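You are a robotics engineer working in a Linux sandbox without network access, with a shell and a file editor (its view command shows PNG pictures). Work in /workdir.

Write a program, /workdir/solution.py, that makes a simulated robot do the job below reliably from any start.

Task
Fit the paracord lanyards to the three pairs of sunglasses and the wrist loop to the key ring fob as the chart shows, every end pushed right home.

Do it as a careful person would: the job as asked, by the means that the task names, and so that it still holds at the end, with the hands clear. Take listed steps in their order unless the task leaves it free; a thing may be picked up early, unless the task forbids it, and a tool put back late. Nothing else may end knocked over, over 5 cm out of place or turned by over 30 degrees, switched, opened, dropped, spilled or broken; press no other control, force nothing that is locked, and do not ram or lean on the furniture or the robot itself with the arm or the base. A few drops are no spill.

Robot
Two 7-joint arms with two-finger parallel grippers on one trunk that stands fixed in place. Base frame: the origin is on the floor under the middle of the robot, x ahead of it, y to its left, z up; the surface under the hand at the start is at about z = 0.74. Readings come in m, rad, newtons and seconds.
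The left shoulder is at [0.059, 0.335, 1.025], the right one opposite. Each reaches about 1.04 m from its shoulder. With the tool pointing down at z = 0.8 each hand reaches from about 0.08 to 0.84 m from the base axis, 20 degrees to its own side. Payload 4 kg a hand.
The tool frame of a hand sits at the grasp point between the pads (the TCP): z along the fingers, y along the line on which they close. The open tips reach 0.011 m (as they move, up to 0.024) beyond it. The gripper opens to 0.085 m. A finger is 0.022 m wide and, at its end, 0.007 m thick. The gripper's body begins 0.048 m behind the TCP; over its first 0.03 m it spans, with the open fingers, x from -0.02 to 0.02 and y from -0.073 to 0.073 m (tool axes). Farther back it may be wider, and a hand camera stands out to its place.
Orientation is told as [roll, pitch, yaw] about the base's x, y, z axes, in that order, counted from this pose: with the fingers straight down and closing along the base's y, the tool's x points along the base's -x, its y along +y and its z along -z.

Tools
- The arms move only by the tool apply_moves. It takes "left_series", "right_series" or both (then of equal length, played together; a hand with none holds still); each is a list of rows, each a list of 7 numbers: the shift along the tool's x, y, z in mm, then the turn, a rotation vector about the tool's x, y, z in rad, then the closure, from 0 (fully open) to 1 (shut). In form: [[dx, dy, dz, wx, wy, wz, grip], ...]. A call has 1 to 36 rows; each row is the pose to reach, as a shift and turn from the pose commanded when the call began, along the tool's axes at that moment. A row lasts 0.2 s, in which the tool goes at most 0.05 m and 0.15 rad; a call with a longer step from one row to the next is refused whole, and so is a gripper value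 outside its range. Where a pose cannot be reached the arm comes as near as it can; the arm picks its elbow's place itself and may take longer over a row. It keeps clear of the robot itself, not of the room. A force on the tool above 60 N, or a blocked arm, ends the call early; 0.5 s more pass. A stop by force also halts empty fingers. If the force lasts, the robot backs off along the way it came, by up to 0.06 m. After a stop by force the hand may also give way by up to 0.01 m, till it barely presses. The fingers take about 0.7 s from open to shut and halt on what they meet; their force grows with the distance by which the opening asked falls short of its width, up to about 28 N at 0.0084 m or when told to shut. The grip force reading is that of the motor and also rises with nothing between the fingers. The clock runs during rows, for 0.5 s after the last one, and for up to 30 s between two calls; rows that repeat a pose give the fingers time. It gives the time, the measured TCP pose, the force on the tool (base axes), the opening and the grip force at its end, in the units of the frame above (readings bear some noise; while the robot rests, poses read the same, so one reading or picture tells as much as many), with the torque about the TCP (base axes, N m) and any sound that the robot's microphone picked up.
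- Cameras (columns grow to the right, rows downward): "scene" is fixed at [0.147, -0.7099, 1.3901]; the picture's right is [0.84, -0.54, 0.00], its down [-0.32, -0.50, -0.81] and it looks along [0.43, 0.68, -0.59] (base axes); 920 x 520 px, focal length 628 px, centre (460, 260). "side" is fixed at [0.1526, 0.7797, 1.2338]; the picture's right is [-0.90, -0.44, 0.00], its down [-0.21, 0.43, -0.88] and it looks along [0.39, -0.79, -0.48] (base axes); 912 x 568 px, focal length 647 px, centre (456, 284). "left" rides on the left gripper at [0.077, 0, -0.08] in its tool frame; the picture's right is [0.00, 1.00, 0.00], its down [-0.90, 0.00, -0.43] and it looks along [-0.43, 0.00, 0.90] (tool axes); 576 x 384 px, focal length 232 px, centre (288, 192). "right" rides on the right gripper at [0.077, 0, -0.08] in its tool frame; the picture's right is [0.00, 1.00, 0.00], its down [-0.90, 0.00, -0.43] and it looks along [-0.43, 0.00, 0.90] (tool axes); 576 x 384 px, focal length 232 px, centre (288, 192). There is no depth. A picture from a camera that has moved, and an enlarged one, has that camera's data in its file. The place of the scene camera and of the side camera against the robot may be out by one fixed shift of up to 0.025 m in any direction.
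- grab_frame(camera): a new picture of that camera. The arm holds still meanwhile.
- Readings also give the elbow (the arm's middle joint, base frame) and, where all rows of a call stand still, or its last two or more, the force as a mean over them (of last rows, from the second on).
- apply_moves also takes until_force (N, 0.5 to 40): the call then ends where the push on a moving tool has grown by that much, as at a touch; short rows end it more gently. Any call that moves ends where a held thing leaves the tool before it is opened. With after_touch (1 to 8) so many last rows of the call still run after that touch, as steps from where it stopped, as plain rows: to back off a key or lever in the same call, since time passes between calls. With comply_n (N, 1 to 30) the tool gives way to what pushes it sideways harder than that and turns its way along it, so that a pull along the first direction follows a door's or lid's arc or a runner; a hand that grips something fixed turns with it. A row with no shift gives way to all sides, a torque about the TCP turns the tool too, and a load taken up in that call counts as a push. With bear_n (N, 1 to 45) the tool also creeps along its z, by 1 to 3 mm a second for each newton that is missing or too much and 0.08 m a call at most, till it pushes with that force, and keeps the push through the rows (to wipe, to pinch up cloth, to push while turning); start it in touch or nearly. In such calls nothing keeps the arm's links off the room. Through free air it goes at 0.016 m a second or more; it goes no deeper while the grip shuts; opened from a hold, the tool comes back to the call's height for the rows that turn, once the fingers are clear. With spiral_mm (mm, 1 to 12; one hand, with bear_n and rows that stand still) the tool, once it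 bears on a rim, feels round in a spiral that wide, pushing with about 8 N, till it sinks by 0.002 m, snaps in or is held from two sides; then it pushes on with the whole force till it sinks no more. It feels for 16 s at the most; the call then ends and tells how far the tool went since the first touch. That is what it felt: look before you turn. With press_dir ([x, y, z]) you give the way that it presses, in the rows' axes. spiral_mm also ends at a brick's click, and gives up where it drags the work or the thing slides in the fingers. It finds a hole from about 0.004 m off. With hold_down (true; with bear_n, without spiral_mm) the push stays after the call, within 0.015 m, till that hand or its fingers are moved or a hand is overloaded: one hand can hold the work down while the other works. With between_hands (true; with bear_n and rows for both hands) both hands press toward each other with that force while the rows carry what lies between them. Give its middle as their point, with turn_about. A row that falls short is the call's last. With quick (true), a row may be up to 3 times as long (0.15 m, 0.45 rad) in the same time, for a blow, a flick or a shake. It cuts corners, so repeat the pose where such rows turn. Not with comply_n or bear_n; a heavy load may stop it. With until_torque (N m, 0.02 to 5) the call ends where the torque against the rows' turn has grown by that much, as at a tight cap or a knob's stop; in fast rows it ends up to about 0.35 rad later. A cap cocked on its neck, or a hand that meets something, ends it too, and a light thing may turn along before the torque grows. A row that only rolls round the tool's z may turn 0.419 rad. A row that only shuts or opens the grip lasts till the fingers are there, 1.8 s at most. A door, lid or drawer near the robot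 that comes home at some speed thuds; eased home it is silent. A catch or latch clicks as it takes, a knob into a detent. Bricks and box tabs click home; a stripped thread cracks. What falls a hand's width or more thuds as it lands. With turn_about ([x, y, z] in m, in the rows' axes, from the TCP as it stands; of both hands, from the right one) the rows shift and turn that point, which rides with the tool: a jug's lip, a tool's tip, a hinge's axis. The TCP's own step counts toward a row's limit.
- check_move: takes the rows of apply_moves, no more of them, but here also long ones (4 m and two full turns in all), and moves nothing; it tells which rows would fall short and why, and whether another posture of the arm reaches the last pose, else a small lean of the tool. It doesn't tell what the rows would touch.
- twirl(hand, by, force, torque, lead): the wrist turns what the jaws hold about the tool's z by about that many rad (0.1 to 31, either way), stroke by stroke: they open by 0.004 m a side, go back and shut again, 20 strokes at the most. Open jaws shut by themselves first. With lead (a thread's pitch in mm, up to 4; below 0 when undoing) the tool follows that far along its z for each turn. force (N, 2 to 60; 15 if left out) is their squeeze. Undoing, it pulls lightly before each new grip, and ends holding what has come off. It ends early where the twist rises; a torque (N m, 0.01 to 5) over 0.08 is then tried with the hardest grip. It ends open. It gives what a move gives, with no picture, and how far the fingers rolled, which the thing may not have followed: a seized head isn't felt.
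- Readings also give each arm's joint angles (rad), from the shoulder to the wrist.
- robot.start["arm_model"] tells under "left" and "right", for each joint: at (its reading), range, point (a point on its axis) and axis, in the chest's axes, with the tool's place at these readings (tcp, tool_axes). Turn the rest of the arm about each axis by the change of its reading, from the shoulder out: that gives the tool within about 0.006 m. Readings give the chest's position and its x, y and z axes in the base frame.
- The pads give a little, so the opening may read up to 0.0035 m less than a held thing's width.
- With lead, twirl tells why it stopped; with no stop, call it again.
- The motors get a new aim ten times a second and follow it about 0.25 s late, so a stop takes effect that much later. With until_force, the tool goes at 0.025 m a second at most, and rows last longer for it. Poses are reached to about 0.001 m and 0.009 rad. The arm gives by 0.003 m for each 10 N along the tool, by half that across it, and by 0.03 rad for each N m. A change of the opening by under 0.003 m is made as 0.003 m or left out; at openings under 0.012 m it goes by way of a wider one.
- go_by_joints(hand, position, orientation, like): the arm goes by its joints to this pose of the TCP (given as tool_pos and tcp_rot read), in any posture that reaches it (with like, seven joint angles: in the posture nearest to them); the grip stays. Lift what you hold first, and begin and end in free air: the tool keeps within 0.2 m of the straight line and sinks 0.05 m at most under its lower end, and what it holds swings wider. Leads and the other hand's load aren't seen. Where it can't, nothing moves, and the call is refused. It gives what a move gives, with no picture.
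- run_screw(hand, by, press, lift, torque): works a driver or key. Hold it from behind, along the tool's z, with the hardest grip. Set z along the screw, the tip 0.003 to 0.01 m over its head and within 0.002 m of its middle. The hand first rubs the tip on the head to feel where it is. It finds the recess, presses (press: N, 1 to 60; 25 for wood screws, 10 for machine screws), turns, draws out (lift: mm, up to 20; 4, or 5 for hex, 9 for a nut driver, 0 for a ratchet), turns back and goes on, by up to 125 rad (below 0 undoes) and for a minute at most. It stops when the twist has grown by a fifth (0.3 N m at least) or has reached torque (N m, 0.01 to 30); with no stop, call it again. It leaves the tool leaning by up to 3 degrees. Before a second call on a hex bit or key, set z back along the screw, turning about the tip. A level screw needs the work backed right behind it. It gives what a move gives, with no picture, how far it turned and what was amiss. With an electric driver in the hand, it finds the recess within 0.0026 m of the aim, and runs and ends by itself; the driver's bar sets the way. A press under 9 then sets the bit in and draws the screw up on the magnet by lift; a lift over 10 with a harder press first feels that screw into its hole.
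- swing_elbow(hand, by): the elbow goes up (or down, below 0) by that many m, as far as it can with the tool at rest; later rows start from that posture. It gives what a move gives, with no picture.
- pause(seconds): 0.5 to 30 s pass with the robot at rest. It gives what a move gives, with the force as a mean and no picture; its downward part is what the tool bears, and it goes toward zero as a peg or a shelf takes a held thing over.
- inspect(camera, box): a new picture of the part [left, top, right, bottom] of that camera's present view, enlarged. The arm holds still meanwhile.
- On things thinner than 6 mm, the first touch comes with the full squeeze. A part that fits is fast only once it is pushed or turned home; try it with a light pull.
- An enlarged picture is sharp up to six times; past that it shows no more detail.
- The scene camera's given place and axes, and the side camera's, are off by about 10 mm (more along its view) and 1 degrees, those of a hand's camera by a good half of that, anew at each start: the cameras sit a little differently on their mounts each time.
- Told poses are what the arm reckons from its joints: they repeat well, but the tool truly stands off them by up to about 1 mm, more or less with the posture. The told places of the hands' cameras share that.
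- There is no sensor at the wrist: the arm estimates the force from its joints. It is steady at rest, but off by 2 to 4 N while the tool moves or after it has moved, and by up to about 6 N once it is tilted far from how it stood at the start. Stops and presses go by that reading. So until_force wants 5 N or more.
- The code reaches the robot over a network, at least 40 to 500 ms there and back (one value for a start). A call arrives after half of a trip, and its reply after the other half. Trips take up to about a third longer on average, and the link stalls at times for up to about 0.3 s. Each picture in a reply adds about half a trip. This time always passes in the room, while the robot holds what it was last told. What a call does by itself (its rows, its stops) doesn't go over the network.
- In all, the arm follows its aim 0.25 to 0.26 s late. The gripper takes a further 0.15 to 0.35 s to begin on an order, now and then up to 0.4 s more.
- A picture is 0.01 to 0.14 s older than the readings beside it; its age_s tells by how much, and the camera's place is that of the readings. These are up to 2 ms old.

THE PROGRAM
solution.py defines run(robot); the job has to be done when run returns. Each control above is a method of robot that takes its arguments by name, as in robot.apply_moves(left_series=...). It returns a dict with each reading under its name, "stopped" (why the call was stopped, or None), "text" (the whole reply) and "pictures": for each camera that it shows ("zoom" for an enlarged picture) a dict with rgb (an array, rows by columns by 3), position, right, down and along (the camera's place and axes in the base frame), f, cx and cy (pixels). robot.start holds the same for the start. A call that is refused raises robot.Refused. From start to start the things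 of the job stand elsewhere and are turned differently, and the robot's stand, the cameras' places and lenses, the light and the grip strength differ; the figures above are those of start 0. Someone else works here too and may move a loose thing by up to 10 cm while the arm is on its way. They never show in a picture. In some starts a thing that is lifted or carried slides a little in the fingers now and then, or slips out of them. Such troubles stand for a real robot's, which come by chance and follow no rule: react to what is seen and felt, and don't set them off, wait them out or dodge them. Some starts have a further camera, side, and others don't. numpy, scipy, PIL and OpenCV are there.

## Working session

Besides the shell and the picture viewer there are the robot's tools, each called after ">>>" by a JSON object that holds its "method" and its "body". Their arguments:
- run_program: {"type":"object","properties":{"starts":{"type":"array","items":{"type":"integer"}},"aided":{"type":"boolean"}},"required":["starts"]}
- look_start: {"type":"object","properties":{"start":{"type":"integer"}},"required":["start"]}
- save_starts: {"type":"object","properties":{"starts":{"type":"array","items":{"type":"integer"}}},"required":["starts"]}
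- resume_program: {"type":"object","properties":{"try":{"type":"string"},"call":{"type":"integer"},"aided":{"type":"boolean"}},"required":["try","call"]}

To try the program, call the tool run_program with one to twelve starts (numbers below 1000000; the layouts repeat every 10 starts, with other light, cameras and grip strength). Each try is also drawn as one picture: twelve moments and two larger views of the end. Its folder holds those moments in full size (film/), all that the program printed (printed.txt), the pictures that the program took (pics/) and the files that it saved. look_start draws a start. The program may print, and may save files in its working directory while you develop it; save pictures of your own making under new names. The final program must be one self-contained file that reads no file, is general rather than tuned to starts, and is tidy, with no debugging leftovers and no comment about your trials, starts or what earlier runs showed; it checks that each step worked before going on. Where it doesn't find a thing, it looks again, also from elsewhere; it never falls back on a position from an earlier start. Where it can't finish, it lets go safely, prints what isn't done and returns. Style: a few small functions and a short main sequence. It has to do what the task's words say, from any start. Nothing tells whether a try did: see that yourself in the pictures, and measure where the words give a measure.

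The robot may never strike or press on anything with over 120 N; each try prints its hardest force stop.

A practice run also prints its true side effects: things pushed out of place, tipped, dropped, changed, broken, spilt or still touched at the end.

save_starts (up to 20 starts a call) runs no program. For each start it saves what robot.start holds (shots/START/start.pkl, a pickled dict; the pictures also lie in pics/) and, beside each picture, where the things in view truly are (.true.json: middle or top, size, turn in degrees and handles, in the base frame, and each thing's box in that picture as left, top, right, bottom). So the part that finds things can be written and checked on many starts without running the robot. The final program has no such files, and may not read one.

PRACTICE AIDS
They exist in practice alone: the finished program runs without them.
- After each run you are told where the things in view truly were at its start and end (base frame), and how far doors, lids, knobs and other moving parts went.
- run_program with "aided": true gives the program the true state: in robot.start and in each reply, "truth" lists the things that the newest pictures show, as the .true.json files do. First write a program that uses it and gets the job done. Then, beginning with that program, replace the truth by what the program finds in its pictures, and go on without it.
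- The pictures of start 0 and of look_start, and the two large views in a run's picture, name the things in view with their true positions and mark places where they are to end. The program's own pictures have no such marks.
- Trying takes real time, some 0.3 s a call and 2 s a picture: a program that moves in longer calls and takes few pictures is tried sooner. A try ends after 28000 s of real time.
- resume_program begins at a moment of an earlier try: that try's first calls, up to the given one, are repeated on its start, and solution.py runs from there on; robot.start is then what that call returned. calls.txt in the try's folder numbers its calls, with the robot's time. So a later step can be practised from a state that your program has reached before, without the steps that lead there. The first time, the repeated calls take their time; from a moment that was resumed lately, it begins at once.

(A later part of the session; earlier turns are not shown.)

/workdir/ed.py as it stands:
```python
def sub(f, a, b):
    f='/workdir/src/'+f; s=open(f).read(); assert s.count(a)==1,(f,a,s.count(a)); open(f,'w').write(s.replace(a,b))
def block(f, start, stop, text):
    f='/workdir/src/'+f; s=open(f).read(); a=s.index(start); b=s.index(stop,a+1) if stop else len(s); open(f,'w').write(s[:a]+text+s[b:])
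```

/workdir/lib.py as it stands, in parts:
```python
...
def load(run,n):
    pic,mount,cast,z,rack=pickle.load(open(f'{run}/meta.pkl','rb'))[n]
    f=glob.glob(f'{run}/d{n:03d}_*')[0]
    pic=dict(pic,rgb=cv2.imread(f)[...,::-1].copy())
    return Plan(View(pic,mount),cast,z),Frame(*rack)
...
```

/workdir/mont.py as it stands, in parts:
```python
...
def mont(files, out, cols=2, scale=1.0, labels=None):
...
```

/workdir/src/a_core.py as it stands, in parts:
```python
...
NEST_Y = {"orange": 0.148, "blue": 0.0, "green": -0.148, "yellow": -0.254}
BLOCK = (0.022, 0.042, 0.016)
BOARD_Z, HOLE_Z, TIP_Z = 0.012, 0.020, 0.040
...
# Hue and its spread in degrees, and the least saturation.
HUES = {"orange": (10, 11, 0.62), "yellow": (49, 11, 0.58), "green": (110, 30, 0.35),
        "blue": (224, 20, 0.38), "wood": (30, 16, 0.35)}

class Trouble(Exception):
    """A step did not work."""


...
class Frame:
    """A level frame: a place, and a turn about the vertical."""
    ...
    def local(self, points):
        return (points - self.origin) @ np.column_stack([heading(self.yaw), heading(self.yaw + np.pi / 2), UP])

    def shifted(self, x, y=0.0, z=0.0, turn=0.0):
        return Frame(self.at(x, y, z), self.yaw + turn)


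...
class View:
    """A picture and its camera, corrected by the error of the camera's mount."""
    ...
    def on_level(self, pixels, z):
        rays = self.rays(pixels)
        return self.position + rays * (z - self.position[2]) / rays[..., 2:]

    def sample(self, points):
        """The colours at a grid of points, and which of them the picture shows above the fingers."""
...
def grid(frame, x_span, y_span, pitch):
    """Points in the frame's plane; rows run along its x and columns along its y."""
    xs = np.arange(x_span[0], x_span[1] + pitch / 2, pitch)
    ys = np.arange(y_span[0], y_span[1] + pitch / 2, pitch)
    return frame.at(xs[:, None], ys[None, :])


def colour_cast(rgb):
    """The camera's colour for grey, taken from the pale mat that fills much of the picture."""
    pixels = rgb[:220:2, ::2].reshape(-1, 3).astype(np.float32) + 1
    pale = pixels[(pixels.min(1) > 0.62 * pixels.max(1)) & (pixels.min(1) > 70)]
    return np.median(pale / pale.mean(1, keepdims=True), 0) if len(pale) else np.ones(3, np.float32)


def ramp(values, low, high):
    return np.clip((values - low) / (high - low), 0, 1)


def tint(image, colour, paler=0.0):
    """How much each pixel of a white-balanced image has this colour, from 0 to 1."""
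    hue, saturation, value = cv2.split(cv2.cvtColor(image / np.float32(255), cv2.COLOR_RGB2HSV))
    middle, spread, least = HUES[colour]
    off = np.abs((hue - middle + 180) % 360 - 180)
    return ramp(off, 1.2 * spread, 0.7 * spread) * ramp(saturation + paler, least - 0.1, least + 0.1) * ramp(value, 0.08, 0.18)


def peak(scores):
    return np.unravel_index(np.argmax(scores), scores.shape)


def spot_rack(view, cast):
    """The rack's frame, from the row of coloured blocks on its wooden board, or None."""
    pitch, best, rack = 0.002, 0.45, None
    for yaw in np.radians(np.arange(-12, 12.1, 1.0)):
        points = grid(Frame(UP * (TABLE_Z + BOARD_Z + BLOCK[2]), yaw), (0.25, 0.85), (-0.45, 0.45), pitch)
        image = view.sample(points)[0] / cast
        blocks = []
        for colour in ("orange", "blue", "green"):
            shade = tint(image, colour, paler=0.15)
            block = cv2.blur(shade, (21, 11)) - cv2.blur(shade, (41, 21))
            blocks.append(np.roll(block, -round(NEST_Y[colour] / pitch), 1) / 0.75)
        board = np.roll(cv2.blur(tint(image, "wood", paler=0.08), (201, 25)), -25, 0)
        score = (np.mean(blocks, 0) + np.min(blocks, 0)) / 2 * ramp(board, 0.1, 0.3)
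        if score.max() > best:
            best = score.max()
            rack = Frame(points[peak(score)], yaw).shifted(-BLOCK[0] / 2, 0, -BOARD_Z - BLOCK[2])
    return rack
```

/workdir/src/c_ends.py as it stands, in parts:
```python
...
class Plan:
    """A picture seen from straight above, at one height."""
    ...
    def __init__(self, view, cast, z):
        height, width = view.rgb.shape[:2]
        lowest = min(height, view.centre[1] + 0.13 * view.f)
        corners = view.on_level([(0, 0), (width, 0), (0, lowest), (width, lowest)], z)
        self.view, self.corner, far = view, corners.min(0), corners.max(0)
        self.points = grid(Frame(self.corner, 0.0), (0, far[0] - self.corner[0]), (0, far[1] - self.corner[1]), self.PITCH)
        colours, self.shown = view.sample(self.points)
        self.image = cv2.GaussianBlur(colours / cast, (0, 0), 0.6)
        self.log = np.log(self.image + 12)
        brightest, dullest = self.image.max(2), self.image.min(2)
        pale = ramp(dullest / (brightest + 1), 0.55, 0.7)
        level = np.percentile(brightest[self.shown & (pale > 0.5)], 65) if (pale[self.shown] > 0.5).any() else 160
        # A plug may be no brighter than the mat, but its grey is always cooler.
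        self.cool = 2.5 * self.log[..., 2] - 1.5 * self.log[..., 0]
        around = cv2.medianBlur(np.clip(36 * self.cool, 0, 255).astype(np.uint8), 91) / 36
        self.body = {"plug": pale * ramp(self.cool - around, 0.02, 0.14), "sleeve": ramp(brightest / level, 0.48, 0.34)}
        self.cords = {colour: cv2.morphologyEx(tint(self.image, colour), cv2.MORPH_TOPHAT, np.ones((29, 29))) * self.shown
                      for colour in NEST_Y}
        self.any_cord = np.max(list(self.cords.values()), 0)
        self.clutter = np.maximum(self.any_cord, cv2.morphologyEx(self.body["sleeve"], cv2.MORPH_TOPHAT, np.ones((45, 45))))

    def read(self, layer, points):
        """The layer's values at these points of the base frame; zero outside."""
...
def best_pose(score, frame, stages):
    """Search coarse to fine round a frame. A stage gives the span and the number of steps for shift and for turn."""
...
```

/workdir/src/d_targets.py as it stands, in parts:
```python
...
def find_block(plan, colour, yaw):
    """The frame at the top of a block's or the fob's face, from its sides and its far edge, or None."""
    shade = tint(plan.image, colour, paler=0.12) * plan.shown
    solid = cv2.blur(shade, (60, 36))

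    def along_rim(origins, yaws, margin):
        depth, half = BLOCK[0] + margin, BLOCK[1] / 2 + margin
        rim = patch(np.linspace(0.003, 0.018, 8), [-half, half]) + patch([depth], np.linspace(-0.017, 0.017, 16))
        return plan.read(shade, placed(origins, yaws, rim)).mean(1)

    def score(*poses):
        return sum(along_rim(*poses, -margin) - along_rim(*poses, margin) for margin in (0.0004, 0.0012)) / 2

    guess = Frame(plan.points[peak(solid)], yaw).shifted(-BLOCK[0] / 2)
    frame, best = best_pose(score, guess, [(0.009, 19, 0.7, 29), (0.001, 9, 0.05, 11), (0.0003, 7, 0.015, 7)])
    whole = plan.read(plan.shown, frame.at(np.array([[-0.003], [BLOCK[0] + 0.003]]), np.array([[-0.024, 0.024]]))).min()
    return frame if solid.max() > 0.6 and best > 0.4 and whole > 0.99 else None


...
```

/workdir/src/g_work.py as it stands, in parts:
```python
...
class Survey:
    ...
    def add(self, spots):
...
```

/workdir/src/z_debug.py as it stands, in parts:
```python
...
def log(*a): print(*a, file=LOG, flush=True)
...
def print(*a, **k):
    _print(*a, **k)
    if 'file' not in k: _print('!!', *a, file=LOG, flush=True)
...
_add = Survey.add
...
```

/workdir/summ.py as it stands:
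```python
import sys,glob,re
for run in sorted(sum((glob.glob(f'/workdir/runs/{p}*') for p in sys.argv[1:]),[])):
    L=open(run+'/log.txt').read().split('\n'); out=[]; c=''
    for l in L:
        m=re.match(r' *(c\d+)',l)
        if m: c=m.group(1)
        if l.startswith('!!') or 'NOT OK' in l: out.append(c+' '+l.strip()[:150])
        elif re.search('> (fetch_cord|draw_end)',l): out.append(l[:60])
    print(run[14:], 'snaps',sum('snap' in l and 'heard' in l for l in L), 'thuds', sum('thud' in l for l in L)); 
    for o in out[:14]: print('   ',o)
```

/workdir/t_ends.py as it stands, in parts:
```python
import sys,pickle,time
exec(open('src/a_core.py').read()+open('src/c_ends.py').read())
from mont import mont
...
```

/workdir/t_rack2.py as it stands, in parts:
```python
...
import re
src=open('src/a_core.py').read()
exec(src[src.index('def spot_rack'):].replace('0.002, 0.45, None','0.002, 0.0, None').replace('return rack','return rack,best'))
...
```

```bash
cd /workdir; python3 summ.py 025 026; ls runs/026_start24 | head -100; ls runs | wc -l; du -sh runs; df -h . | tail -1
```

```text
025_start0 snaps 14 thuds 0
    c427 > fetch_cord (survey, green, F[ -75. -318.    0.]-90)
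025_start1 snaps 14 thuds 0
    c105 > fetch_cord (survey, blue, F[-75. 170.   0.]90)
    c554 !! right hand: the plug did not snap home
025_start4 snaps 14 thuds 0
    c211 c211 t339 move l [-173.8  249.6  131.1] err [-33.8   3.1  -0.1] yaw1.47 w18.0 F [ 1.8 -1.7  2.3] NOT OK q=[ 2.5 -0.   2.5  2.5  0.1  0.6  1.6]
    c278 c278 t428 move l [-172.2  308.   130.8] err [-65.6 -16.9   0.2] yaw1.82 w17.6 F [-0.8  0.1 -0.6] NOT OK q=[ 1.9 -0.1  2.1  2.5  0.1  0.6  1.4]
    c289 !! left hand: the sleeve did not snap home
    c299 > draw_end (survey, orange, (), [  0.  160.5  20. ])
    c301 c301 t463 move l [-147.6  204.6   65.5] err [ -2.5   0.3 -29.8] yaw0.35 w18.0 F [-0.4 -1.9  0.8] NOT OK q=[ 3.1 -0.4  2.8  2.5  0.4  0.3  2.2]
    c302 c302 t467 move l [-145.2  203.9   51.4] err [-2.4  0.7 -1.9] yaw0.35 w18.0 F [ 0.8 -1.8  2.6] NOT OK q=[ 3.1 -0.4  2.8  2.5  0.6  0.2  2. ]
    c302 !! left hand: the cord is not between the fingers
    c326 !! left hand: the sleeve did not snap home
    c473 > fetch_cord (survey, green, F[ -75. -278.    0.]-90)
    c525 !! right hand: the sleeve did not snap home
    c647 c647 t968 move r [-188.4 -401.8  131. ] err [-7.  -0.8 -0. ] yaw-1.52 w17.6 F [ 0.1 -1.7  0.2] NOT OK q=[-0.9  0.1 -0.9  2.5  0.1  0.6  1.6]
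025_start5 snaps 14 thuds 0
    c407 > fetch_cord (survey, green, F[ -75. -318.    0.]-90)
025_start8 snaps 14 thuds 0
    c140 > draw_end (survey, blue, (bs[-49 159]73/0.98), [-0.  1
    c247 !! left hand: the plug did not snap home
    c282 !! left hand: the sleeve did not snap home
    c322 !! left hand: the sleeve did not snap home
    c463 !! left hand: the sleeve did not snap home
    c490 !! left hand: the sleeve did not snap home
    c690 > fetch_cord (survey, yellow, F[ -75. -424.    0.]-90)
025_start9 snaps 14 thuds 0
026_start18 snaps 14 thuds 0
    c263 !! left hand: the sleeve did not snap home
    c443 > fetch_cord (survey, yellow, F[ -75. -424.    0.]-90)
    c464 !! right hand: the yellow block is not in sight
026_start24 snaps 14 thuds 0
    c146 !! left hand: the orange block is not in sight
    c201 !! left hand: the orange block is not in sight
    c274 !! left hand: the orange plug is no longer where it lay
    c278 !! left hand: the orange block is not in sight
    c294 !! left hand: the orange plug is no longer where it lay
    c302 !! left hand: the orange plug is no longer where it lay
    c408 > draw_end (survey, green, (gs[ -19 -291]-78/0.94), [  
    c450 > fetch_cord (survey, green, F[ -75. -278.    0.]-90)
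026_start35 snaps 14 thuds 0
    c367 > fetch_cord (survey, green, F[ -75. -318.    0.]-90)
    c371 !! right hand: the cord is not between the fingers
    c387 > fetch_cord (survey, green, F[ -75. -318.    0.]-90)
026_start6 snaps 14 thuds 0
    c455 > draw_end (survey, yellow, (yp[ -80 -443]-87/1.00), [ 
calls.txt
d023_add.jpg
d028_see_block.jpg
d030_see_block.jpg
d032_add.jpg
d034_add.jpg
d037_add.jpg
d040_see_block.jpg
d043_take_end.jpg
d068_is_home.jpg
d070_add.jpg
d072_see_socket.jpg
d074_take_end.jpg
d088_is_home.jpg
d090_add.jpg
d092_add.jpg
d095_add.jpg
d098_see_block.jpg
d101_take_end.jpg
d126_is_home.jpg
d128_add.jpg
d130_see_socket.jpg
d132_take_end.jpg
d146_is_home.jpg
d148_add.jpg
d150_add.jpg
d153_add.jpg
d156_see_block.jpg
d158_see_block.jpg
d160_see_block.jpg
d162_see_block.jpg
d166_add.jpg
d168_add.jpg
d171_add.jpg
d174_see_socket.jpg
d178_take_end.jpg
d201_is_home.jpg
d203_add.jpg
d205_see_block.jpg
d207_see_block.jpg
d209_see_block.jpg
d211_see_block.jpg
d215_add.jpg
d217_see_block.jpg
d219_take_end.jpg
d236_is_home.jpg
d238_add.jpg
d240_add.jpg
d243_add.jpg
d246_see_socket.jpg
d249_take_end.jpg
d270_is_home.jpg
d272_add.jpg
d274_see_block.jpg
d276_take_end.jpg
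d280_add.jpg
d282_see_block.jpg
d284_see_block.jpg
d286_see_block.jpg
d288_see_block.jpg
d292_add.jpg
d294_see_block.jpg
d296_take_end.jpg
d300_add.jpg
d302_see_block.jpg
d304_take_end.jpg
d308_add.jpg
d310_see_block.jpg
d312_take_end.jpg
d329_is_home.jpg
d346_add.jpg
d351_see_block.jpg
d353_see_block.jpg
d355_see_block.jpg
d357_see_block.jpg
d368_see_block.jpg
d370_add.jpg
d372_add.jpg
d375_add.jpg
d378_see_block.jpg
d381_take_end.jpg
d406_is_home.jpg
d408_add.jpg
d422_add.jpg
d424_see_socket.jpg
d426_take_end.jpg
d440_is_home.jpg
d442_add.jpg
d444_add.jpg
d447_add.jpg
d450_add.jpg
d472_add.jpg
d474_add.jpg
d477_add.jpg
d480_see_block.jpg
d484_take_end.jpg
d510_is_home.jpg
d512_add.jpg
d514_see_socket.jpg
d516_take_end.jpg
51
1.5G	runs
/dev/vda        252G  3.1G   79G   4% /
```

View /workdir/start0/pics/000_scene.png

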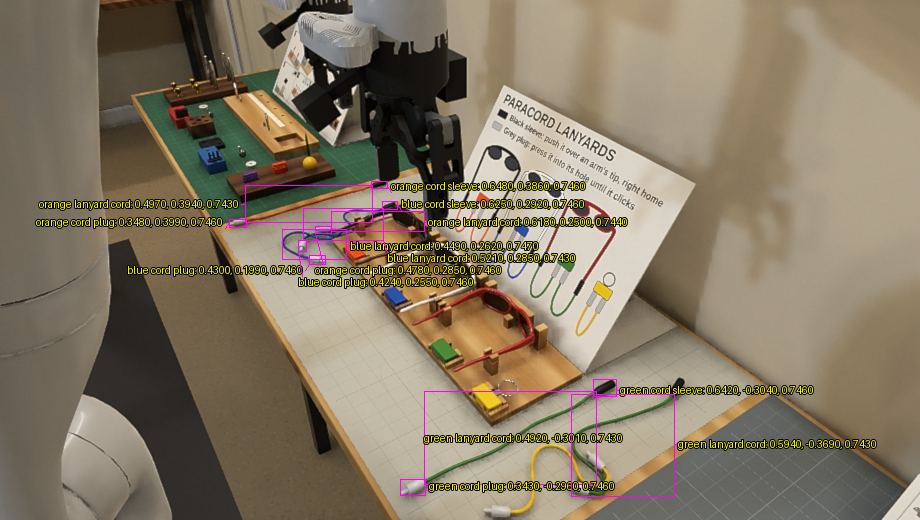

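```bash
cd /workdir; cat mont.py; python3 mont.py v/m.png 3 0.9 runs/026_start24/d030* runs/026_start24/d156* runs/026_start24/d158* runs/026_start24/d217* runs/026_start24/d276* runs/026_start24/d296* runs/026_start24/d312* runs/026_start24/d272* runs/026_start24/d101*
```

```text
import sys, numpy as np
from PIL import Image, ImageDraw
def mont(files, out, cols=2, scale=1.0, labels=None):
    ims=[Image.open(f).convert('RGB') if isinstance(f,str) else Image.fromarray(f) for f in files]
    ims=[i.resize((int(i.width*scale),int(i.height*scale)),Image.LANCZOS) if scale!=1 else i for i in ims]
    w=max(i.width for i in ims); h=max(i.height for i in ims)
    W=Image.new('RGB',(w*cols,h*((len(ims)+cols-1)//cols)))
    for k,i in enumerate(ims):
        W.paste(i,((k%cols)*w,(k//cols)*h))
        lab = labels[k] if labels else (files[k].split('/')[-1] if isinstance(files[k],str) else '')
        ImageDraw.Draw(W).text(((k%cols)*w+3,(k//cols)*h+3),lab,fill=(255,0,255))
    W.save(out)
if __name__=='__main__':
    mont(sys.argv[4:],sys.argv[1],int(sys.argv[2]),float(sys.argv[3]))
```

View /workdir/v/m.png

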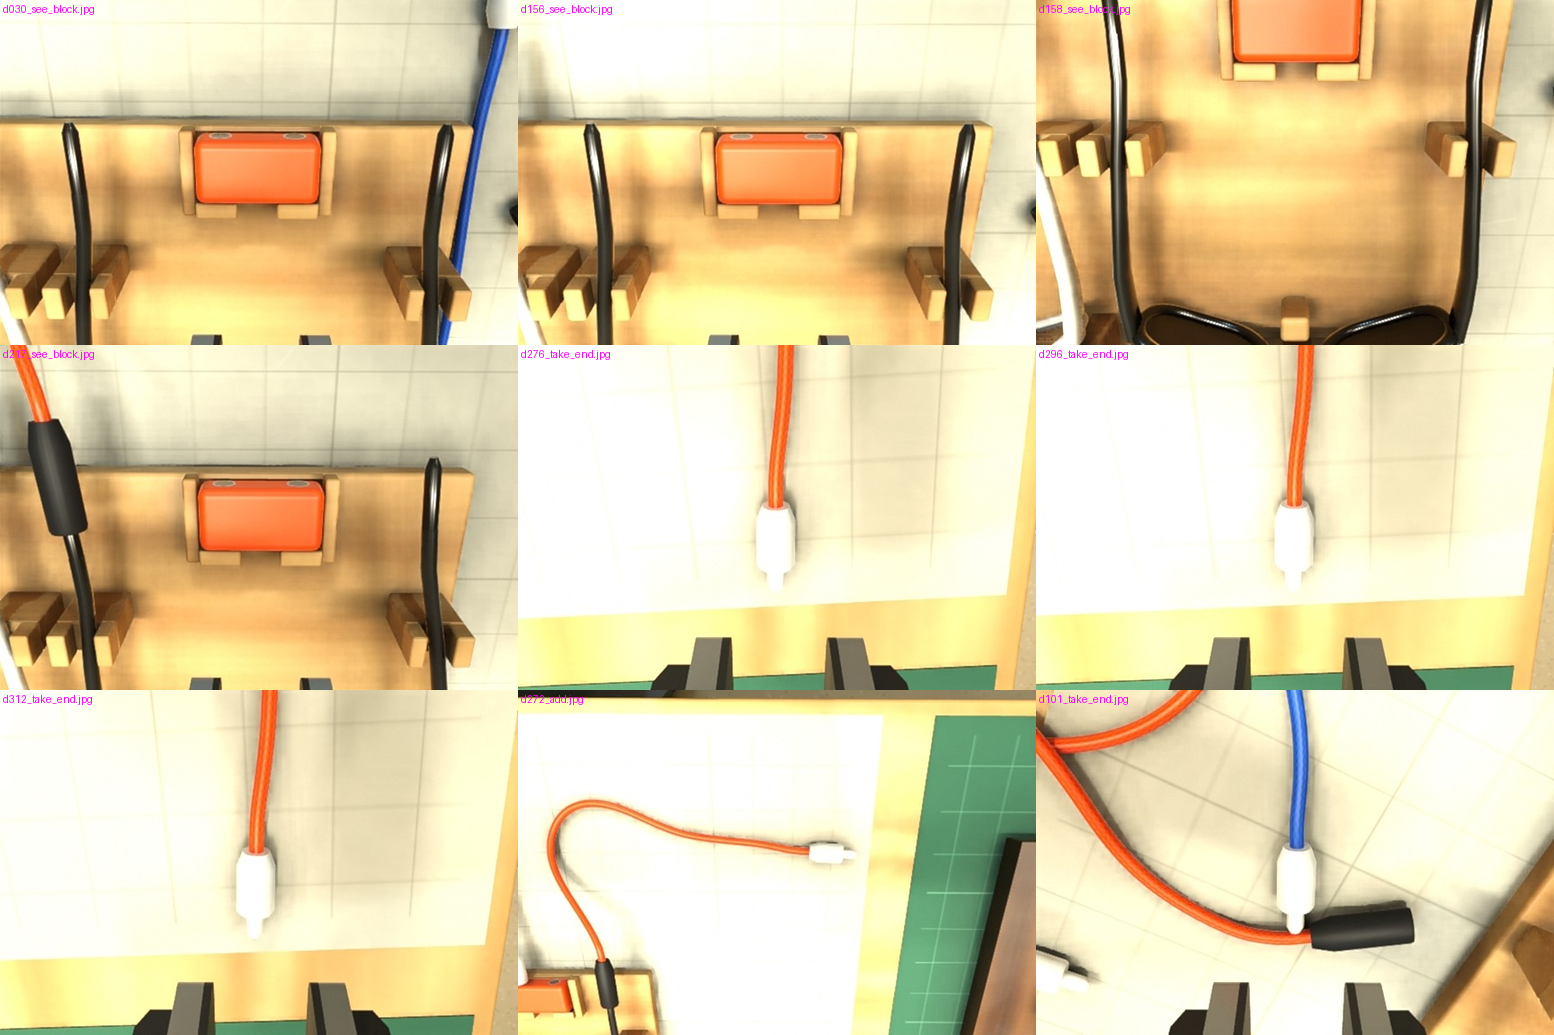

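>>> {"method": "save_starts", "body": {"starts": [100,101,102,103,104,105,106,107,108,109,110,111,112,113,114,115,116,117,118,119]}}

```text
shots/100: start.pkl, pics/000_scene.true.json, pics/000_right.true.json, pics/000_left.true.json, pics/000_side.true.json
shots/101: start.pkl, pics/000_scene.true.json, pics/000_right.true.json, pics/000_left.true.json, pics/000_side.true.json
shots/102: start.pkl, pics/000_scene.true.json, pics/000_right.true.json, pics/000_left.true.json, pics/000_side.true.json
shots/103: start.pkl, pics/000_scene.true.json, pics/000_right.true.json, pics/000_left.true.json, pics/000_side.true.json
shots/104: start.pkl, pics/000_scene.true.json, pics/000_right.true.json, pics/000_left.true.json, pics/000_side.true.json
shots/105: start.pkl, pics/000_scene.true.json, pics/000_right.true.json, pics/000_left.true.json, pics/000_side.true.json
shots/106: start.pkl, pics/000_scene.true.json, pics/000_right.true.json, pics/000_left.true.json, pics/000_side.true.json
shots/107: start.pkl, pics/000_scene.true.json, pics/000_right.true.json, pics/000_left.true.json, pics/000_side.true.json
shots/108: start.pkl, pics/000_scene.true.json, pics/000_right.true.json, pics/000_left.true.json, pics/000_side.true.json
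shots/109: start.pkl, pics/000_scene.true.json, pics/000_right.true.json, pics/000_left.true.json, pics/000_side.true.json
shots/110: start.pkl, pics/000_scene.true.json, pics/000_right.true.json, pics/000_left.true.json, pics/000_side.true.json
shots/111: start.pkl, pics/000_scene.true.json, pics/000_right.true.json, pics/000_left.true.json, pics/000_side.true.json
shots/112: start.pkl, pics/000_scene.true.json, pics/000_right.true.json, pics/000_left.true.json, pics/000_side.true.json
shots/113: start.pkl, pics/000_scene.true.json, pics/000_right.true.json, pics/000_left.true.json, pics/000_side.true.json
shots/114: start.pkl, pics/000_scene.true.json, pics/000_right.true.json, pics/000_left.true.json, pics/000_side.true.json
shots/115: start.pkl, pics/000_scene.true.json, pics/000_right.true.json, pics/000_left.true.json, pics/000_side.true.json
shots/116: start.pkl, pics/000_scene.true.json, pics/000_right.true.json, pics/000_left.true.json, pics/000_side.true.json
shots/117: start.pkl, pics/000_scene.true.json, pics/000_right.true.json, pics/000_left.true.json, pics/000_side.true.json
shots/118: start.pkl, pics/000_scene.true.json, pics/000_right.true.json, pics/000_left.true.json, pics/000_side.true.json
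shots/119: start.pkl, pics/000_scene.true.json, pics/000_right.true.json, pics/000_left.true.json, pics/000_side.true.json
```

>>> {"method": "save_starts", "body": {"starts": [120,121,122,123,124,125,126,127,128,129,130,131,132,133,134,135,136,137,138,24]}}

```text
shots/120: start.pkl, pics/000_scene.true.json, pics/000_right.true.json, pics/000_left.true.json, pics/000_side.true.json
shots/121: start.pkl, pics/000_scene.true.json, pics/000_right.true.json, pics/000_left.true.json, pics/000_side.true.json
shots/122: start.pkl, pics/000_scene.true.json, pics/000_right.true.json, pics/000_left.true.json, pics/000_side.true.json
shots/123: start.pkl, pics/000_scene.true.json, pics/000_right.true.json, pics/000_left.true.json, pics/000_side.true.json
shots/124: start.pkl, pics/000_scene.true.json, pics/000_right.true.json, pics/000_left.true.json, pics/000_side.true.json
shots/125: start.pkl, pics/000_scene.true.json, pics/000_right.true.json, pics/000_left.true.json, pics/000_side.true.json
shots/126: start.pkl, pics/000_scene.true.json, pics/000_right.true.json, pics/000_left.true.json, pics/000_side.true.json
shots/127: start.pkl, pics/000_scene.true.json, pics/000_right.true.json, pics/000_left.true.json, pics/000_side.true.json
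shots/128: start.pkl, pics/000_scene.true.json, pics/000_right.true.json, pics/000_left.true.json, pics/000_side.true.json
shots/129: start.pkl, pics/000_scene.true.json, pics/000_right.true.json, pics/000_left.true.json, pics/000_side.true.json
shots/130: start.pkl, pics/000_scene.true.json, pics/000_right.true.json, pics/000_left.true.json, pics/000_side.true.json
shots/131: start.pkl, pics/000_scene.true.json, pics/000_right.true.json, pics/000_left.true.json, pics/000_side.true.json
shots/132: start.pkl, pics/000_scene.true.json, pics/000_right.true.json, pics/000_left.true.json, pics/000_side.true.json
shots/133: start.pkl, pics/000_scene.true.json, pics/000_right.true.json, pics/000_left.true.json, pics/000_side.true.json
shots/134: start.pkl, pics/000_scene.true.json, pics/000_right.true.json, pics/000_left.true.json, pics/000_side.true.json
shots/135: start.pkl, pics/000_scene.true.json, pics/000_right.true.json, pics/000_left.true.json, pics/000_side.true.json
shots/136: start.pkl, pics/000_scene.true.json, pics/000_right.true.json, pics/000_left.true.json, pics/000_side.true.json
shots/137: start.pkl, pics/000_scene.true.json, pics/000_right.true.json, pics/000_left.true.json, pics/000_side.true.json
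shots/138: start.pkl, pics/000_scene.true.json, pics/000_right.true.json, pics/000_left.true.json, pics/000_side.true.json
shots/24: start.pkl, pics/000_scene.true.json, pics/000_right.true.json, pics/000_left.true.json, pics/000_side.true.json
```

```bash
cd /workdir; cat > t_expo.py <<'E'
from lib import *
rows=[]
for d in sorted(glob.glob('shots/*'),key=lambda s:int(s.split('/')[1])):
    S=pickle.load(open(d+'/start.pkl','rb'))
    for c in ('left','right'):
        rgb=S['pictures'][c]['rgb']; px=rgb[:220].reshape(-1,3).astype(float)+1
        pale=px[(px.min(1)>0.62*px.max(1))&(px.min(1)>70)]
        cast=colour_cast(rgb)
        rows.append((np.percentile(pale.max(1),65),(pale.max(1)>=254).mean(),d[6:],c,cast,len(pale),rgb))
rows.sort(key=lambda r:r[0])
for r in rows[:6]+rows[-14:]: print(f'{r[0]:.0f} clip {r[1]:.2f}',r[2],r[3],np.round(r[4]*100),r[5])
print(np.percentile([r[0] for r in rows],[0,5,25,50,75,95,100]),len(rows))
rb=sorted(rows,key=lambda r:r[4][0]/r[4][2])
for r in rb[:4]+rb[-4:]: print('cast',r[2],r[3],np.round(r[4]*100),r[0])
sel=rows[:4]+rows[-8:]+rb[:2]+rb[-2:]
mont([r[6] for r in sel],'v/m.png',4,0.66,[r[2]+r[3] for r in sel])
E
python3 t_expo.py
```

```text
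140 clip 0.00 117 left [115. 102.  83.] 55971
140 clip 0.00 135 left [117. 103.  80.] 57790
146 clip 0.00 122 right [110. 102.  88.] 53866
153 clip 0.00 132 left [102. 102.  96.] 62999
154 clip 0.00 120 right [109. 104.  87.] 90430
156 clip 0.00 16 left [120. 102.  77.] 33654
223 clip 0.04 113 right [102. 103.  96.] 94314
224 clip 0.00 8 right [111. 102.  87.] 50367
227 clip 0.00 17 right [110. 104.  86.] 60897
228 clip 0.00 127 right [108. 103.  89.] 111416
231 clip 0.01 117 right [112. 100.  88.] 75752
234 clip 0.02 7 left [107. 102.  91.] 92286
239 clip 0.09 133 left [105. 103.  92.] 67350
240 clip 0.01 129 right [111. 102.  88.] 76413
241 clip 0.15 137 left [106. 101.  93.] 99195
242 clip 0.02 129 left [108. 102.  90.] 76265
244 clip 0.11 126 right [113. 102.  85.] 73937
252 clip 0.34 107 right [113. 102.  85.] 107274
253 clip 0.30 8 left [111. 103.  86.] 47934
254 clip 0.37 24 left [106. 104.  90.] 82028
[140.  156.  177.  191.  208.  240.1 254. ] 120
cast 111 right [101. 103.  96.] 204.0
cast 113 left [101. 103.  96.] 208.0
cast 10 right [102. 103.  96.] 207.0
cast 113 right [102. 103.  96.] 223.0
cast 115 left [118. 102.  80.] 183.0
cast 127 left [118. 103.  79.] 170.0
cast 116 right [119. 101.  79.] 193.0
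cast 16 left [120. 102.  77.] 156.0
```

View /workdir/v/m.png

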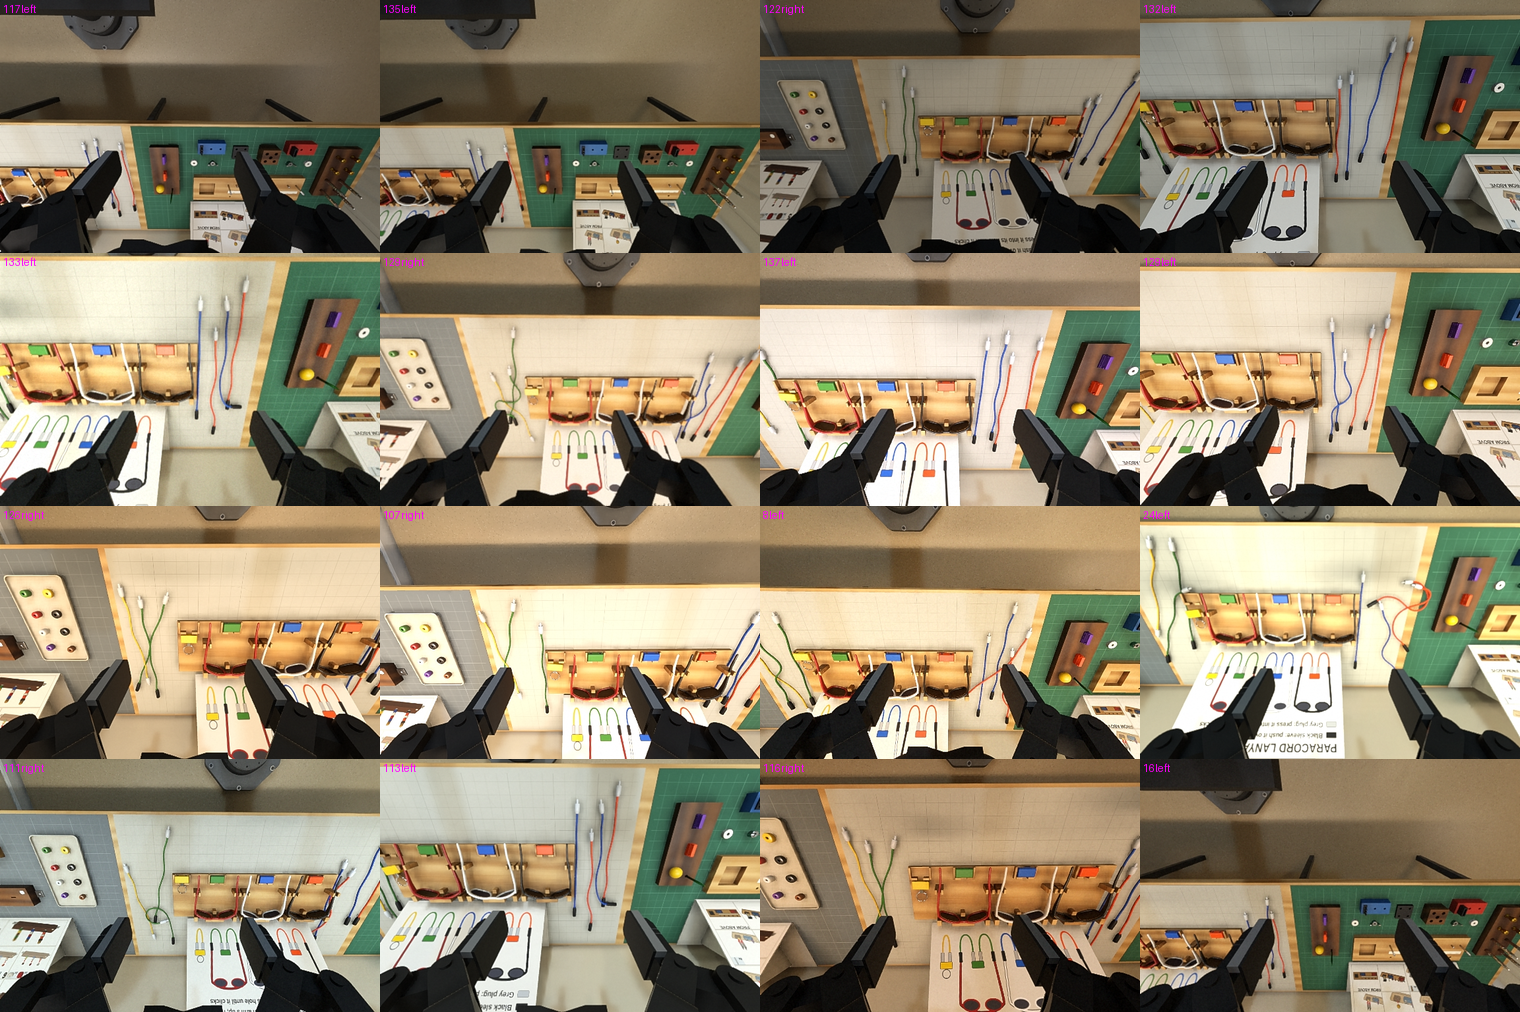

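```bash
cd /workdir; cat > t_bcol.py <<'E'
from lib import *
import collections,os
R=collections.defaultdict(list)
for run in sorted(glob.glob('runs/02[1-6]_*')):
    if not os.path.exists(run+'/meta.pkl'): continue
    M=pickle.load(open(run+'/meta.pkl','rb')); seen=set()
    for f in sorted(glob.glob(run+'/d*_see_block.jpg')):
        n=int(f.split('/')[-1][1:4]); pic,mount,cast,z,rack=M[n]; rack=Frame(*rack)
        v=View(dict(pic,rgb=cv2.imread(f)[...,::-1].copy()),mount)
        mid=rack.local(v.on_level([288,170],z))
        col=min(NEST_Y,key=lambda c:abs(NEST_Y[c]-mid[1]))
        if n<45 and col!='yellow' or (col,) in seen or mid[0]>0.03: continue
        seen.add((col,))
        fr=rack.shifted(0,NEST_Y[col],BOARD_Z+BLOCK[2])
        def hs(xs,ys):
            c=v.sample(grid(fr,xs,ys,0.001))[0]; m=np.median(c.reshape(-1,3),0)
            return cv2.cvtColor((m/cast/255).astype(np.float32)[None,None],cv2.COLOR_RGB2HSV)[0,0],m
        b,bm=hs((0.008,0.016),(-0.012,0.012)); w,wm=hs((0.045,0.055),(-0.015,0.015))
        R[col].append((run[5:],*b,*w,bm,wm))
for c,L in R.items():
    print(c,len(L)); L.sort(key=lambda r:r[1])
    for r in L[:3]+L[-4:]: print('  ',r[0],'block %.0f %.2f %.2f wood %.0f %.2f %.2f'%r[1:7],r[7],r[8])
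E
python3 t_bcol.py; grep -n "not in sight" -B6 runs/026_start18/log.txt | cut -c1-200; ls runs/026_start18/d4[4-7]*
```

```text
blue 14
   026_start35 block 224 0.76 0.58 wood 37 0.46 0.71 [ 38.7  68.1 127.9] [197.2 154.2  85.3]
   021_start7 block 224 0.79 0.62 wood 34 0.45 0.84 [ 36.   67.6 143.8] [230.4 177.1 109.1]
   025_start4 block 224 0.68 0.75 wood 35 0.46 0.76 [ 65.2  99.2 173.6] [205.3 162.6  96.1]
   025_start5 block 225 0.81 0.56 wood 35 0.41 0.66 [ 31.1  58.  116.2] [190.9 145.2  80.8]
   025_start8 block 225 0.65 0.74 wood 34 0.49 0.73 [ 73.1  98.6 163.3] [206.1 149.6  81.5]
   021_start3 block 226 0.73 0.58 wood 33 0.49 0.57 [ 45.1  67.1 125.8] [163.3 115.9  63.1]
   025_start9 block 226 0.70 0.63 wood 33 0.48 0.64 [ 53.5  75.2 139.9] [182.1 129.5  73.7]
orange 14
   026_start18 block 13 0.62 0.88 wood 32 0.44 0.72 [239.4 116.2  75.1] [196.1 149.7  91.6]
   021_start3 block 13 0.78 0.83 wood 31 0.52 0.60 [238.7  85.   40.8] [172.8 118.2  62.9]
   025_start8 block 13 0.61 0.88 wood 32 0.51 0.73 [249.1 119.7  74.6] [205.5 145.8  78.6]
   026_start6 block 14 0.66 0.91 wood 32 0.48 0.77 [254.7 118.9  68.9] [213.8 155.1  87.9]
   025_start9 block 15 0.71 0.89 wood 31 0.50 0.76 [254.1 108.5  58. ] [217.3 149.2  85.6]
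   021_start7 block 15 0.68 0.93 wood 31 0.48 0.82 [254.8 119.9  69.8] [223.  162.   98.2]
   026_start24 block 24 0.57 0.95 wood 43 0.39 0.94 [255.  165.7  94. ] [254.6 223.  131.2]
green 13
   025_start8 block 98 0.43 0.59 wood 33 0.50 0.80 [121.  153.3  74. ] [225.6 161.2  88. ]
   021_start3 block 102 0.46 0.40 wood 33 0.46 0.62 [ 78.7 104.5  47.4] [178.  126.7  72.6]
   021_start5 block 109 0.43 0.48 wood 33 0.48 0.64 [ 87.2 126.1  59.8] [179.2 132.4  73.7]
   025_start0 block 115 0.45 0.42 wood 32 0.47 0.60 [ 68.  111.7  54. ] [163.8 123.8  72.9]
   026_start6 block 116 0.45 0.45 wood 32 0.48 0.64 [ 70.7 117.8  58.8] [171.3 129.6  79.2]
   026_start24 block 116 0.44 0.45 wood 32 0.48 0.68 [ 71.8 118.2  57.5] [183.5 138.5  80.1]
   026_start18 block 124 0.40 0.54 wood 37 0.32 0.74 [ 95.3 139.1  70.3] [220.1 169.1 105. ]
yellow 13
   025_start9 block 30 0.42 0.59 wood 45 0.74 0.69 [163.8 120.6  76.9] [191.8 145.3  40.5]
   021_start3 block 31 0.44 0.59 wood 40 0.73 0.45 [170.5 120.8  72.7] [131.   89.3  26.8]
   021_start6 block 31 0.43 0.62 wood 49 0.81 0.78 [165.3 128.2  83.9] [207.8 172.9  35. ]
   025_start1 block 48 0.77 0.78 wood 32 0.46 0.54 [212.2 174.3  40.2] [146.1 111.8  65.4]
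   025_start0 block 50 0.73 0.86 wood 34 0.41 0.61 [235.  198.7  54.4] [167.3 132.7  84. ]
   025_start8 block 53 0.54 0.87 wood 35 0.42 0.66 [245.8 212.   88. ] [186.9 142.1  84.8]
   026_start18 block 61 0.57 0.86 wood 37 0.29 0.67 [254.1 224.7  77.5] [197.6 154.7  99.4]
153-c449 < take_cord P(F[ 108.6 -366.8    6. ]-160 s132 p0.0 c0.17)
154-c449 > lay_out (F[ -75. -424.    0.]-90, 118.0, -4707.5, -1565.9)
155-c459 > put_down ()
156-   c462 t733 move r [ -75.1 -326.9   28.2] err [ 0.1  1.1 -2.5] yaw-4.71 w2.5 F [1.8 0.7 3. ] 
157-c464 > fit_first_end ((left yellow plug, right yellow plug))
158-survey [468, 470, 473] yp[ -80 -427]-57/1.00c0.00
159:!! right hand: the yellow block is not in sight
runs/026_start18/d440_add.jpg
runs/026_start18/d443_add.jpg
runs/026_start18/d468_add.jpg
runs/026_start18/d470_add.jpg
runs/026_start18/d473_add.jpg
runs/026_start18/d476_see_block.jpg
runs/026_start18/d478_see_block.jpg
```

```bash
cd /workdir; cat > t_cast.py <<'E'
from lib import *
import os
def cast2(rgb):
    p=rgb[:220:2,::2].reshape(-1,3).astype(np.float32)+1
    pale=p[(p.min(1)>0.62*p.max(1))&(p.max(1)<253)]
    pale=pale[pale[:,1]>0.8*np.percentile(pale[:,1],95)]
    return np.median(pale/pale.mean(1,keepdims=True),0)
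for run in sorted(glob.glob('runs/02[1-6]_*')):
    if not os.path.exists(run+'/meta.pkl'): continue
    M=pickle.load(open(run+'/meta.pkl','rb')); done=set(); s=run.split('start')[1]
    S=pickle.load(open(f'shots/{s}/start.pkl','rb')) if os.path.exists(f'shots/{s}') else None
    for f in sorted(glob.glob(run+'/d*_add.jpg')):
        n=int(f.split('/')[-1][1:4]); pic,mount,cast,z,rack=M[n]; side='left' if pic['position'][1]>rack[0][1] else 'right'
        if tuple(cast) in done: continue
        done.add(tuple(cast)); rgb=cv2.imread(f)[...,::-1]
        print(run[5:],side,np.round(cast*100),np.round(cast2(S['pictures'][side]['rgb'])*100) if S else None,np.round(colour_cast(rgb)*100),np.round(cast2(rgb)*100))
for s in (117,135,16,122,24,107,8):
    S=pickle.load(open(f'shots/{s}/start.pkl','rb'))
    for c in ('left','right'): print(s,c,np.round(colour_cast(S['pictures'][c]['rgb'])*100),np.round(cast2(S['pictures'][c]['rgb'])*100))
E
python3 t_cast.py
```

```text
021_start3 left [112. 102.  85.] [112. 102.  86.] [113. 103.  85.] [113. 103.  85.]
021_start3 right [113. 101.  85.] [113. 101.  85.] [113. 101.  86.] [113. 101.  86.]
021_start5 left [114. 104.  82.] [109. 104.  87.] [111. 104.  85.] [110. 104.  85.]
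021_start5 right [110. 104.  86.] [109. 104.  87.] [110. 104.  86.] [110. 104.  86.]
021_start6 left [110. 103.  87.] [109. 103.  88.] [111. 103.  86.] [111. 103.  86.]
021_start6 right [105. 102.  93.] [105. 102.  93.] [105. 103.  93.] [105. 103.  93.]
021_start7 left [107. 102.  91.] [106. 101.  92.] [108. 102.  90.] [108. 102.  90.]
021_start7 right [118. 102.  80.] [110. 101.  89.] [110. 102.  89.] [110. 102.  89.]
025_start0 left [113. 101.  86.] [113. 101.  86.] [115. 101.  85.] [114. 101.  85.]
025_start0 right [107. 103.  90.] [107. 103.  90.] [106. 103.  91.] [106. 103.  91.]
025_start1 left [111. 103.  86.] [110. 103.  86.] [111. 104.  85.] [111. 104.  86.]
025_start1 right [107. 104.  89.] [107. 104.  89.] [106. 103.  90.] [106. 103.  90.]
025_start4 left [105. 103.  91.] [105. 103.  91.] [107. 104.  89.] [107. 104.  89.]
025_start4 right [107. 104.  89.] [107. 104.  89.] [107. 104.  89.] [107. 104.  89.]
025_start5 left [114. 104.  82.] [109. 104.  87.] [110. 104.  85.] [110. 105.  85.]
025_start5 right [110. 104.  86.] [109. 104.  87.] [110. 104.  87.] [110. 104.  87.]
025_start8 left [111. 103.  86.] [112. 103.  85.] [114. 103.  83.] [114. 103.  83.]
025_start8 right [111. 102.  87.] [111. 102.  87.] [112. 102.  85.] [112. 102.  85.]
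025_start9 left [112. 101.  87.] [112. 101.  87.] [113. 101.  86.] [113. 101.  86.]
025_start9 right [109. 102.  89.] [109. 102.  89.] [108. 101.  90.] [108. 101.  90.]
026_start18 left [107. 103.  90.] [104. 102.  94.] [106. 102.  92.] [106. 102.  92.]
026_start18 right [116. 102.  82.] [106. 102.  92.] [108. 102.  91.] [107. 102.  91.]
026_start24 left [106. 104.  90.] [107. 104.  89.] [107. 104.  89.] [107. 104.  89.]
026_start24 right [106. 104.  90.] [107. 104.  90.] [106. 103.  90.] [106. 103.  90.]
026_start35 left [109. 104.  87.] None [112. 104.  84.] [112. 104.  84.]
026_start35 right [110. 103.  87.] None [111. 103.  87.] [111. 103.  87.]
026_start6 left [110. 103.  87.] [109. 103.  88.] [111. 103.  86.] [111. 103.  86.]
026_start6 right [105. 102.  93.] [105. 102.  93.] [105. 103.  92.] [105. 103.  93.]
117 left [115. 102.  83.] [104. 101.  95.]
117 right [112. 100.  88.] [111. 100.  89.]
135 left [117. 103.  80.] [114. 103.  83.]
135 right [109. 102.  89.] [108. 102.  90.]
16 left [120. 102.  77.] [110. 102.  88.]
16 right [110. 102.  87.] [111. 102.  87.]
122 left [112. 102.  86.] [112. 102.  86.]
122 right [110. 102.  88.] [110. 102.  88.]
24 left [106. 104.  90.] [107. 104.  89.]
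24 right [106. 104.  90.] [107. 104.  90.]
107 left [110. 103.  87.] [108. 103.  89.]
107 right [113. 102.  85.] [110. 102.  88.]
8 left [111. 103.  86.] [112. 103.  85.]
8 right [111. 102.  87.] [111. 102.  87.]
```

```bash
cd /workdir; cp -r src src_026; cat > e1.py <<'E'
from ed import *
block('a_core.py','def colour_cast','def ramp','''def colour_cast(rgb):
    """The camera's colour for grey, taken from the mat: the brightest pale thing that is not overexposed."""
    pixels = rgb[:220:2, ::2].reshape(-1, 3).astype(np.float32) + 1
    pale = pixels[(pixels.min(1) > 0.62 * pixels.max(1)) & (pixels.max(1) < 253)]
    if not len(pale):
        return np.ones(3, np.float32)
    mat = pale[pale[:, 1] >= 0.8 * np.percentile(pale[:, 1], 95)]
    return np.median(mat / mat.mean(1, keepdims=True), 0)


''')
block('a_core.py','def tint','def peak','''def hsv(image):
    return cv2.cvtColor(image / np.float32(255), cv2.COLOR_RGB2HSV)


def tint(image, middle, spread, least):
    """How much each pixel of a white-balanced image has this hue and saturation, from 0 to 1."""
    hue, saturation, value = cv2.split(hsv(image))
    off = np.abs((hue - middle + 180) % 360 - 180)
    return ramp(off, 1.2 * spread, 0.7 * spread) * ramp(saturation, least - 0.1, least + 0.1) * ramp(value, 0.08, 0.18)


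''')
sub('a_core.py','shade = tint(image, colour, paler=0.15)','shade = tint(image, *BLOCK_HUES[colour])')
sub('a_core.py','tint(image, "wood", paler=0.08)','tint(image, *WOOD_HUE)')
block('a_core.py','HUES = {','\n\nclass Trouble','''CORD_HUES = {"orange": (10, 11, 0.62), "yellow": (49, 11, 0.58), "green": (110, 30, 0.35), "blue": (224, 20, 0.38)}
BLOCK_HUES = {"orange": (13, 16, 0.48), "yellow": (54, 16, 0.44), "green": (110, 36, 0.22), "blue": (224, 24, 0.26)}
WOOD_HUE = (33, 19, 0.27)
''')
sub('c_ends.py','tint(self.image, colour)','tint(self.image, *CORD_HUES[colour])')
sub('c_ends.py','''91) / 36
''','''91) / 36
        # Where the mat is overexposed, the outline alone has to tell.
        around = np.minimum(around, np.log(250))
''')
sub('d_targets.py','''    shade = tint(plan.image, colour, paler=0.12) * plan.shown
    solid = cv2.blur(shade, (60, 36))
''','''    solid = cv2.blur(tint(plan.image, *BLOCK_HUES[colour]) * plan.shown, (60, 36))
    middle = Frame(plan.points[peak(solid)], yaw)
    # The exposure shifts the colour, so the block's own middle gives it.
    hue, saturation, _ = np.median(hsv(plan.read(plan.image, grid(middle, (-0.006, 0.006), (-0.012, 0.012), 0.001))), (0, 1))
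    shade = tint(plan.image, hue, CORD_HUES[colour][1], 0.7 * saturation) * plan.shown
''')
sub('d_targets.py','''    guess = Frame(plan.points[peak(solid)], yaw).shifted(-BLOCK[0] / 2)
    frame, best = best_pose(score, guess, [(0.009, 19, 0.7, 29), (0.001, 9, 0.05, 11), (0.0003, 7, 0.015, 7)])
''','''    stages = [(0.009, 19, 0.7, 29), (0.001, 9, 0.05, 11), (0.0003, 7, 0.015, 7)]
    frame, best = best_pose(score, middle.shifted(-BLOCK[0] / 2), stages)
    global DBG; DBG = (solid.max(), best, hue, saturation)
''')
E
python3 e1.py
cat >> lib.py <<'E'

import os,types
def old_module(d='src_026'):
    m=types.ModuleType('old'); sys.modules['old']=m; exec(''.join(open(f).read() for f in sorted(glob.glob(f'/workdir/{d}/[a-y]_*.py'))),m.__dict__); return m
_casts={}
def shots(pattern,runs='02[1-6]'):
    for run in sorted(glob.glob(f'/workdir/runs/{runs}_*')):
        if not os.path.exists(run+'/meta.pkl'): continue
        M=pickle.load(open(run+'/meta.pkl','rb'))
        for f in sorted(glob.glob(run+'/d*_add.jpg')):
            n=int(f.split('/')[-1][1:4]); key=(run,tuple(M[n][2]))
            if key not in _casts: _casts[key]=colour_cast(cv2.imread(f)[...,::-1])
        for f in sorted(glob.glob(f'{run}/d*_{pattern}.jpg')):
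            n=int(f.split('/')[-1][1:4]); pic,mount,cast,z,rack=M[n]
            yield f'{run[14:]}:{n}',dict(pic,rgb=cv2.imread(f)[...,::-1].copy()),mount,_casts[run,tuple(cast)],z,Frame(*rack)
def gained(pic,g): return dict(pic,rgb=np.clip(pic['rgb']*float(g),0,255).astype(np.uint8))
E
cat > t_blk.py <<'E'
from lib import *
O=old_module(); res={}; bad=[]
for k,(name,pic,mount,cast,z,rack) in enumerate(shots('see_block')):
    if k%2 and '24' not in name and '18' not in name: continue
    v=View(pic,mount); mid=rack.local(v.on_level([288,170],z)); col=min(NEST_Y,key=lambda c:abs(NEST_Y[c]-mid[1]))
    old=O.find_block(O.Plan(O.View(pic,mount),cast,z),col,rack.yaw)
    level=np.percentile(pic['rgb'][:60].max(2),65)
    for g in (1,140/level,275/level):
        new=find_block(Plan(View(gained(pic,g),mount),cast,z),col,rack.yaw); tag='1' if g==1 else 'dark' if g==140/level else 'bright'
        if old and new: res.setdefault((col,tag),[]).append([*(old.local(new.origin)[:2]*1000),np.degrees(new.yaw-old.yaw),DBG[0],DBG[1]])
        elif old or new and g==1: print(name,col,tag,'old',bool(old),'new',bool(new),np.round(DBG,2).tolist(), rack.local(new.origin)*1000 if new else '')
np.set_printoptions(precision=2)
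for k,L in sorted(res.items()):
    L=np.array(L); print(k,len(L),'mean',L[:,:3].mean(0),'max',np.abs(L[:,:3]).max(0),'min',L[:,3:].min(0))
E
time python3 t_blk.py
```

```text
Traceback (most recent call last):
  File "/workdir/t_blk.py", line 10, in <module>
    if old and new: res.setdefault((col,tag),[]).append([*(old.local(new.origin)[:2]*1000),np.degrees(new.yaw-old.yaw),DBG[0],DBG[1]])
                                                                                                                       ^^^
NameError: name 'DBG' is not defined

real	0m0.543s
user	0m0.691s
sys	0m0.064s
```

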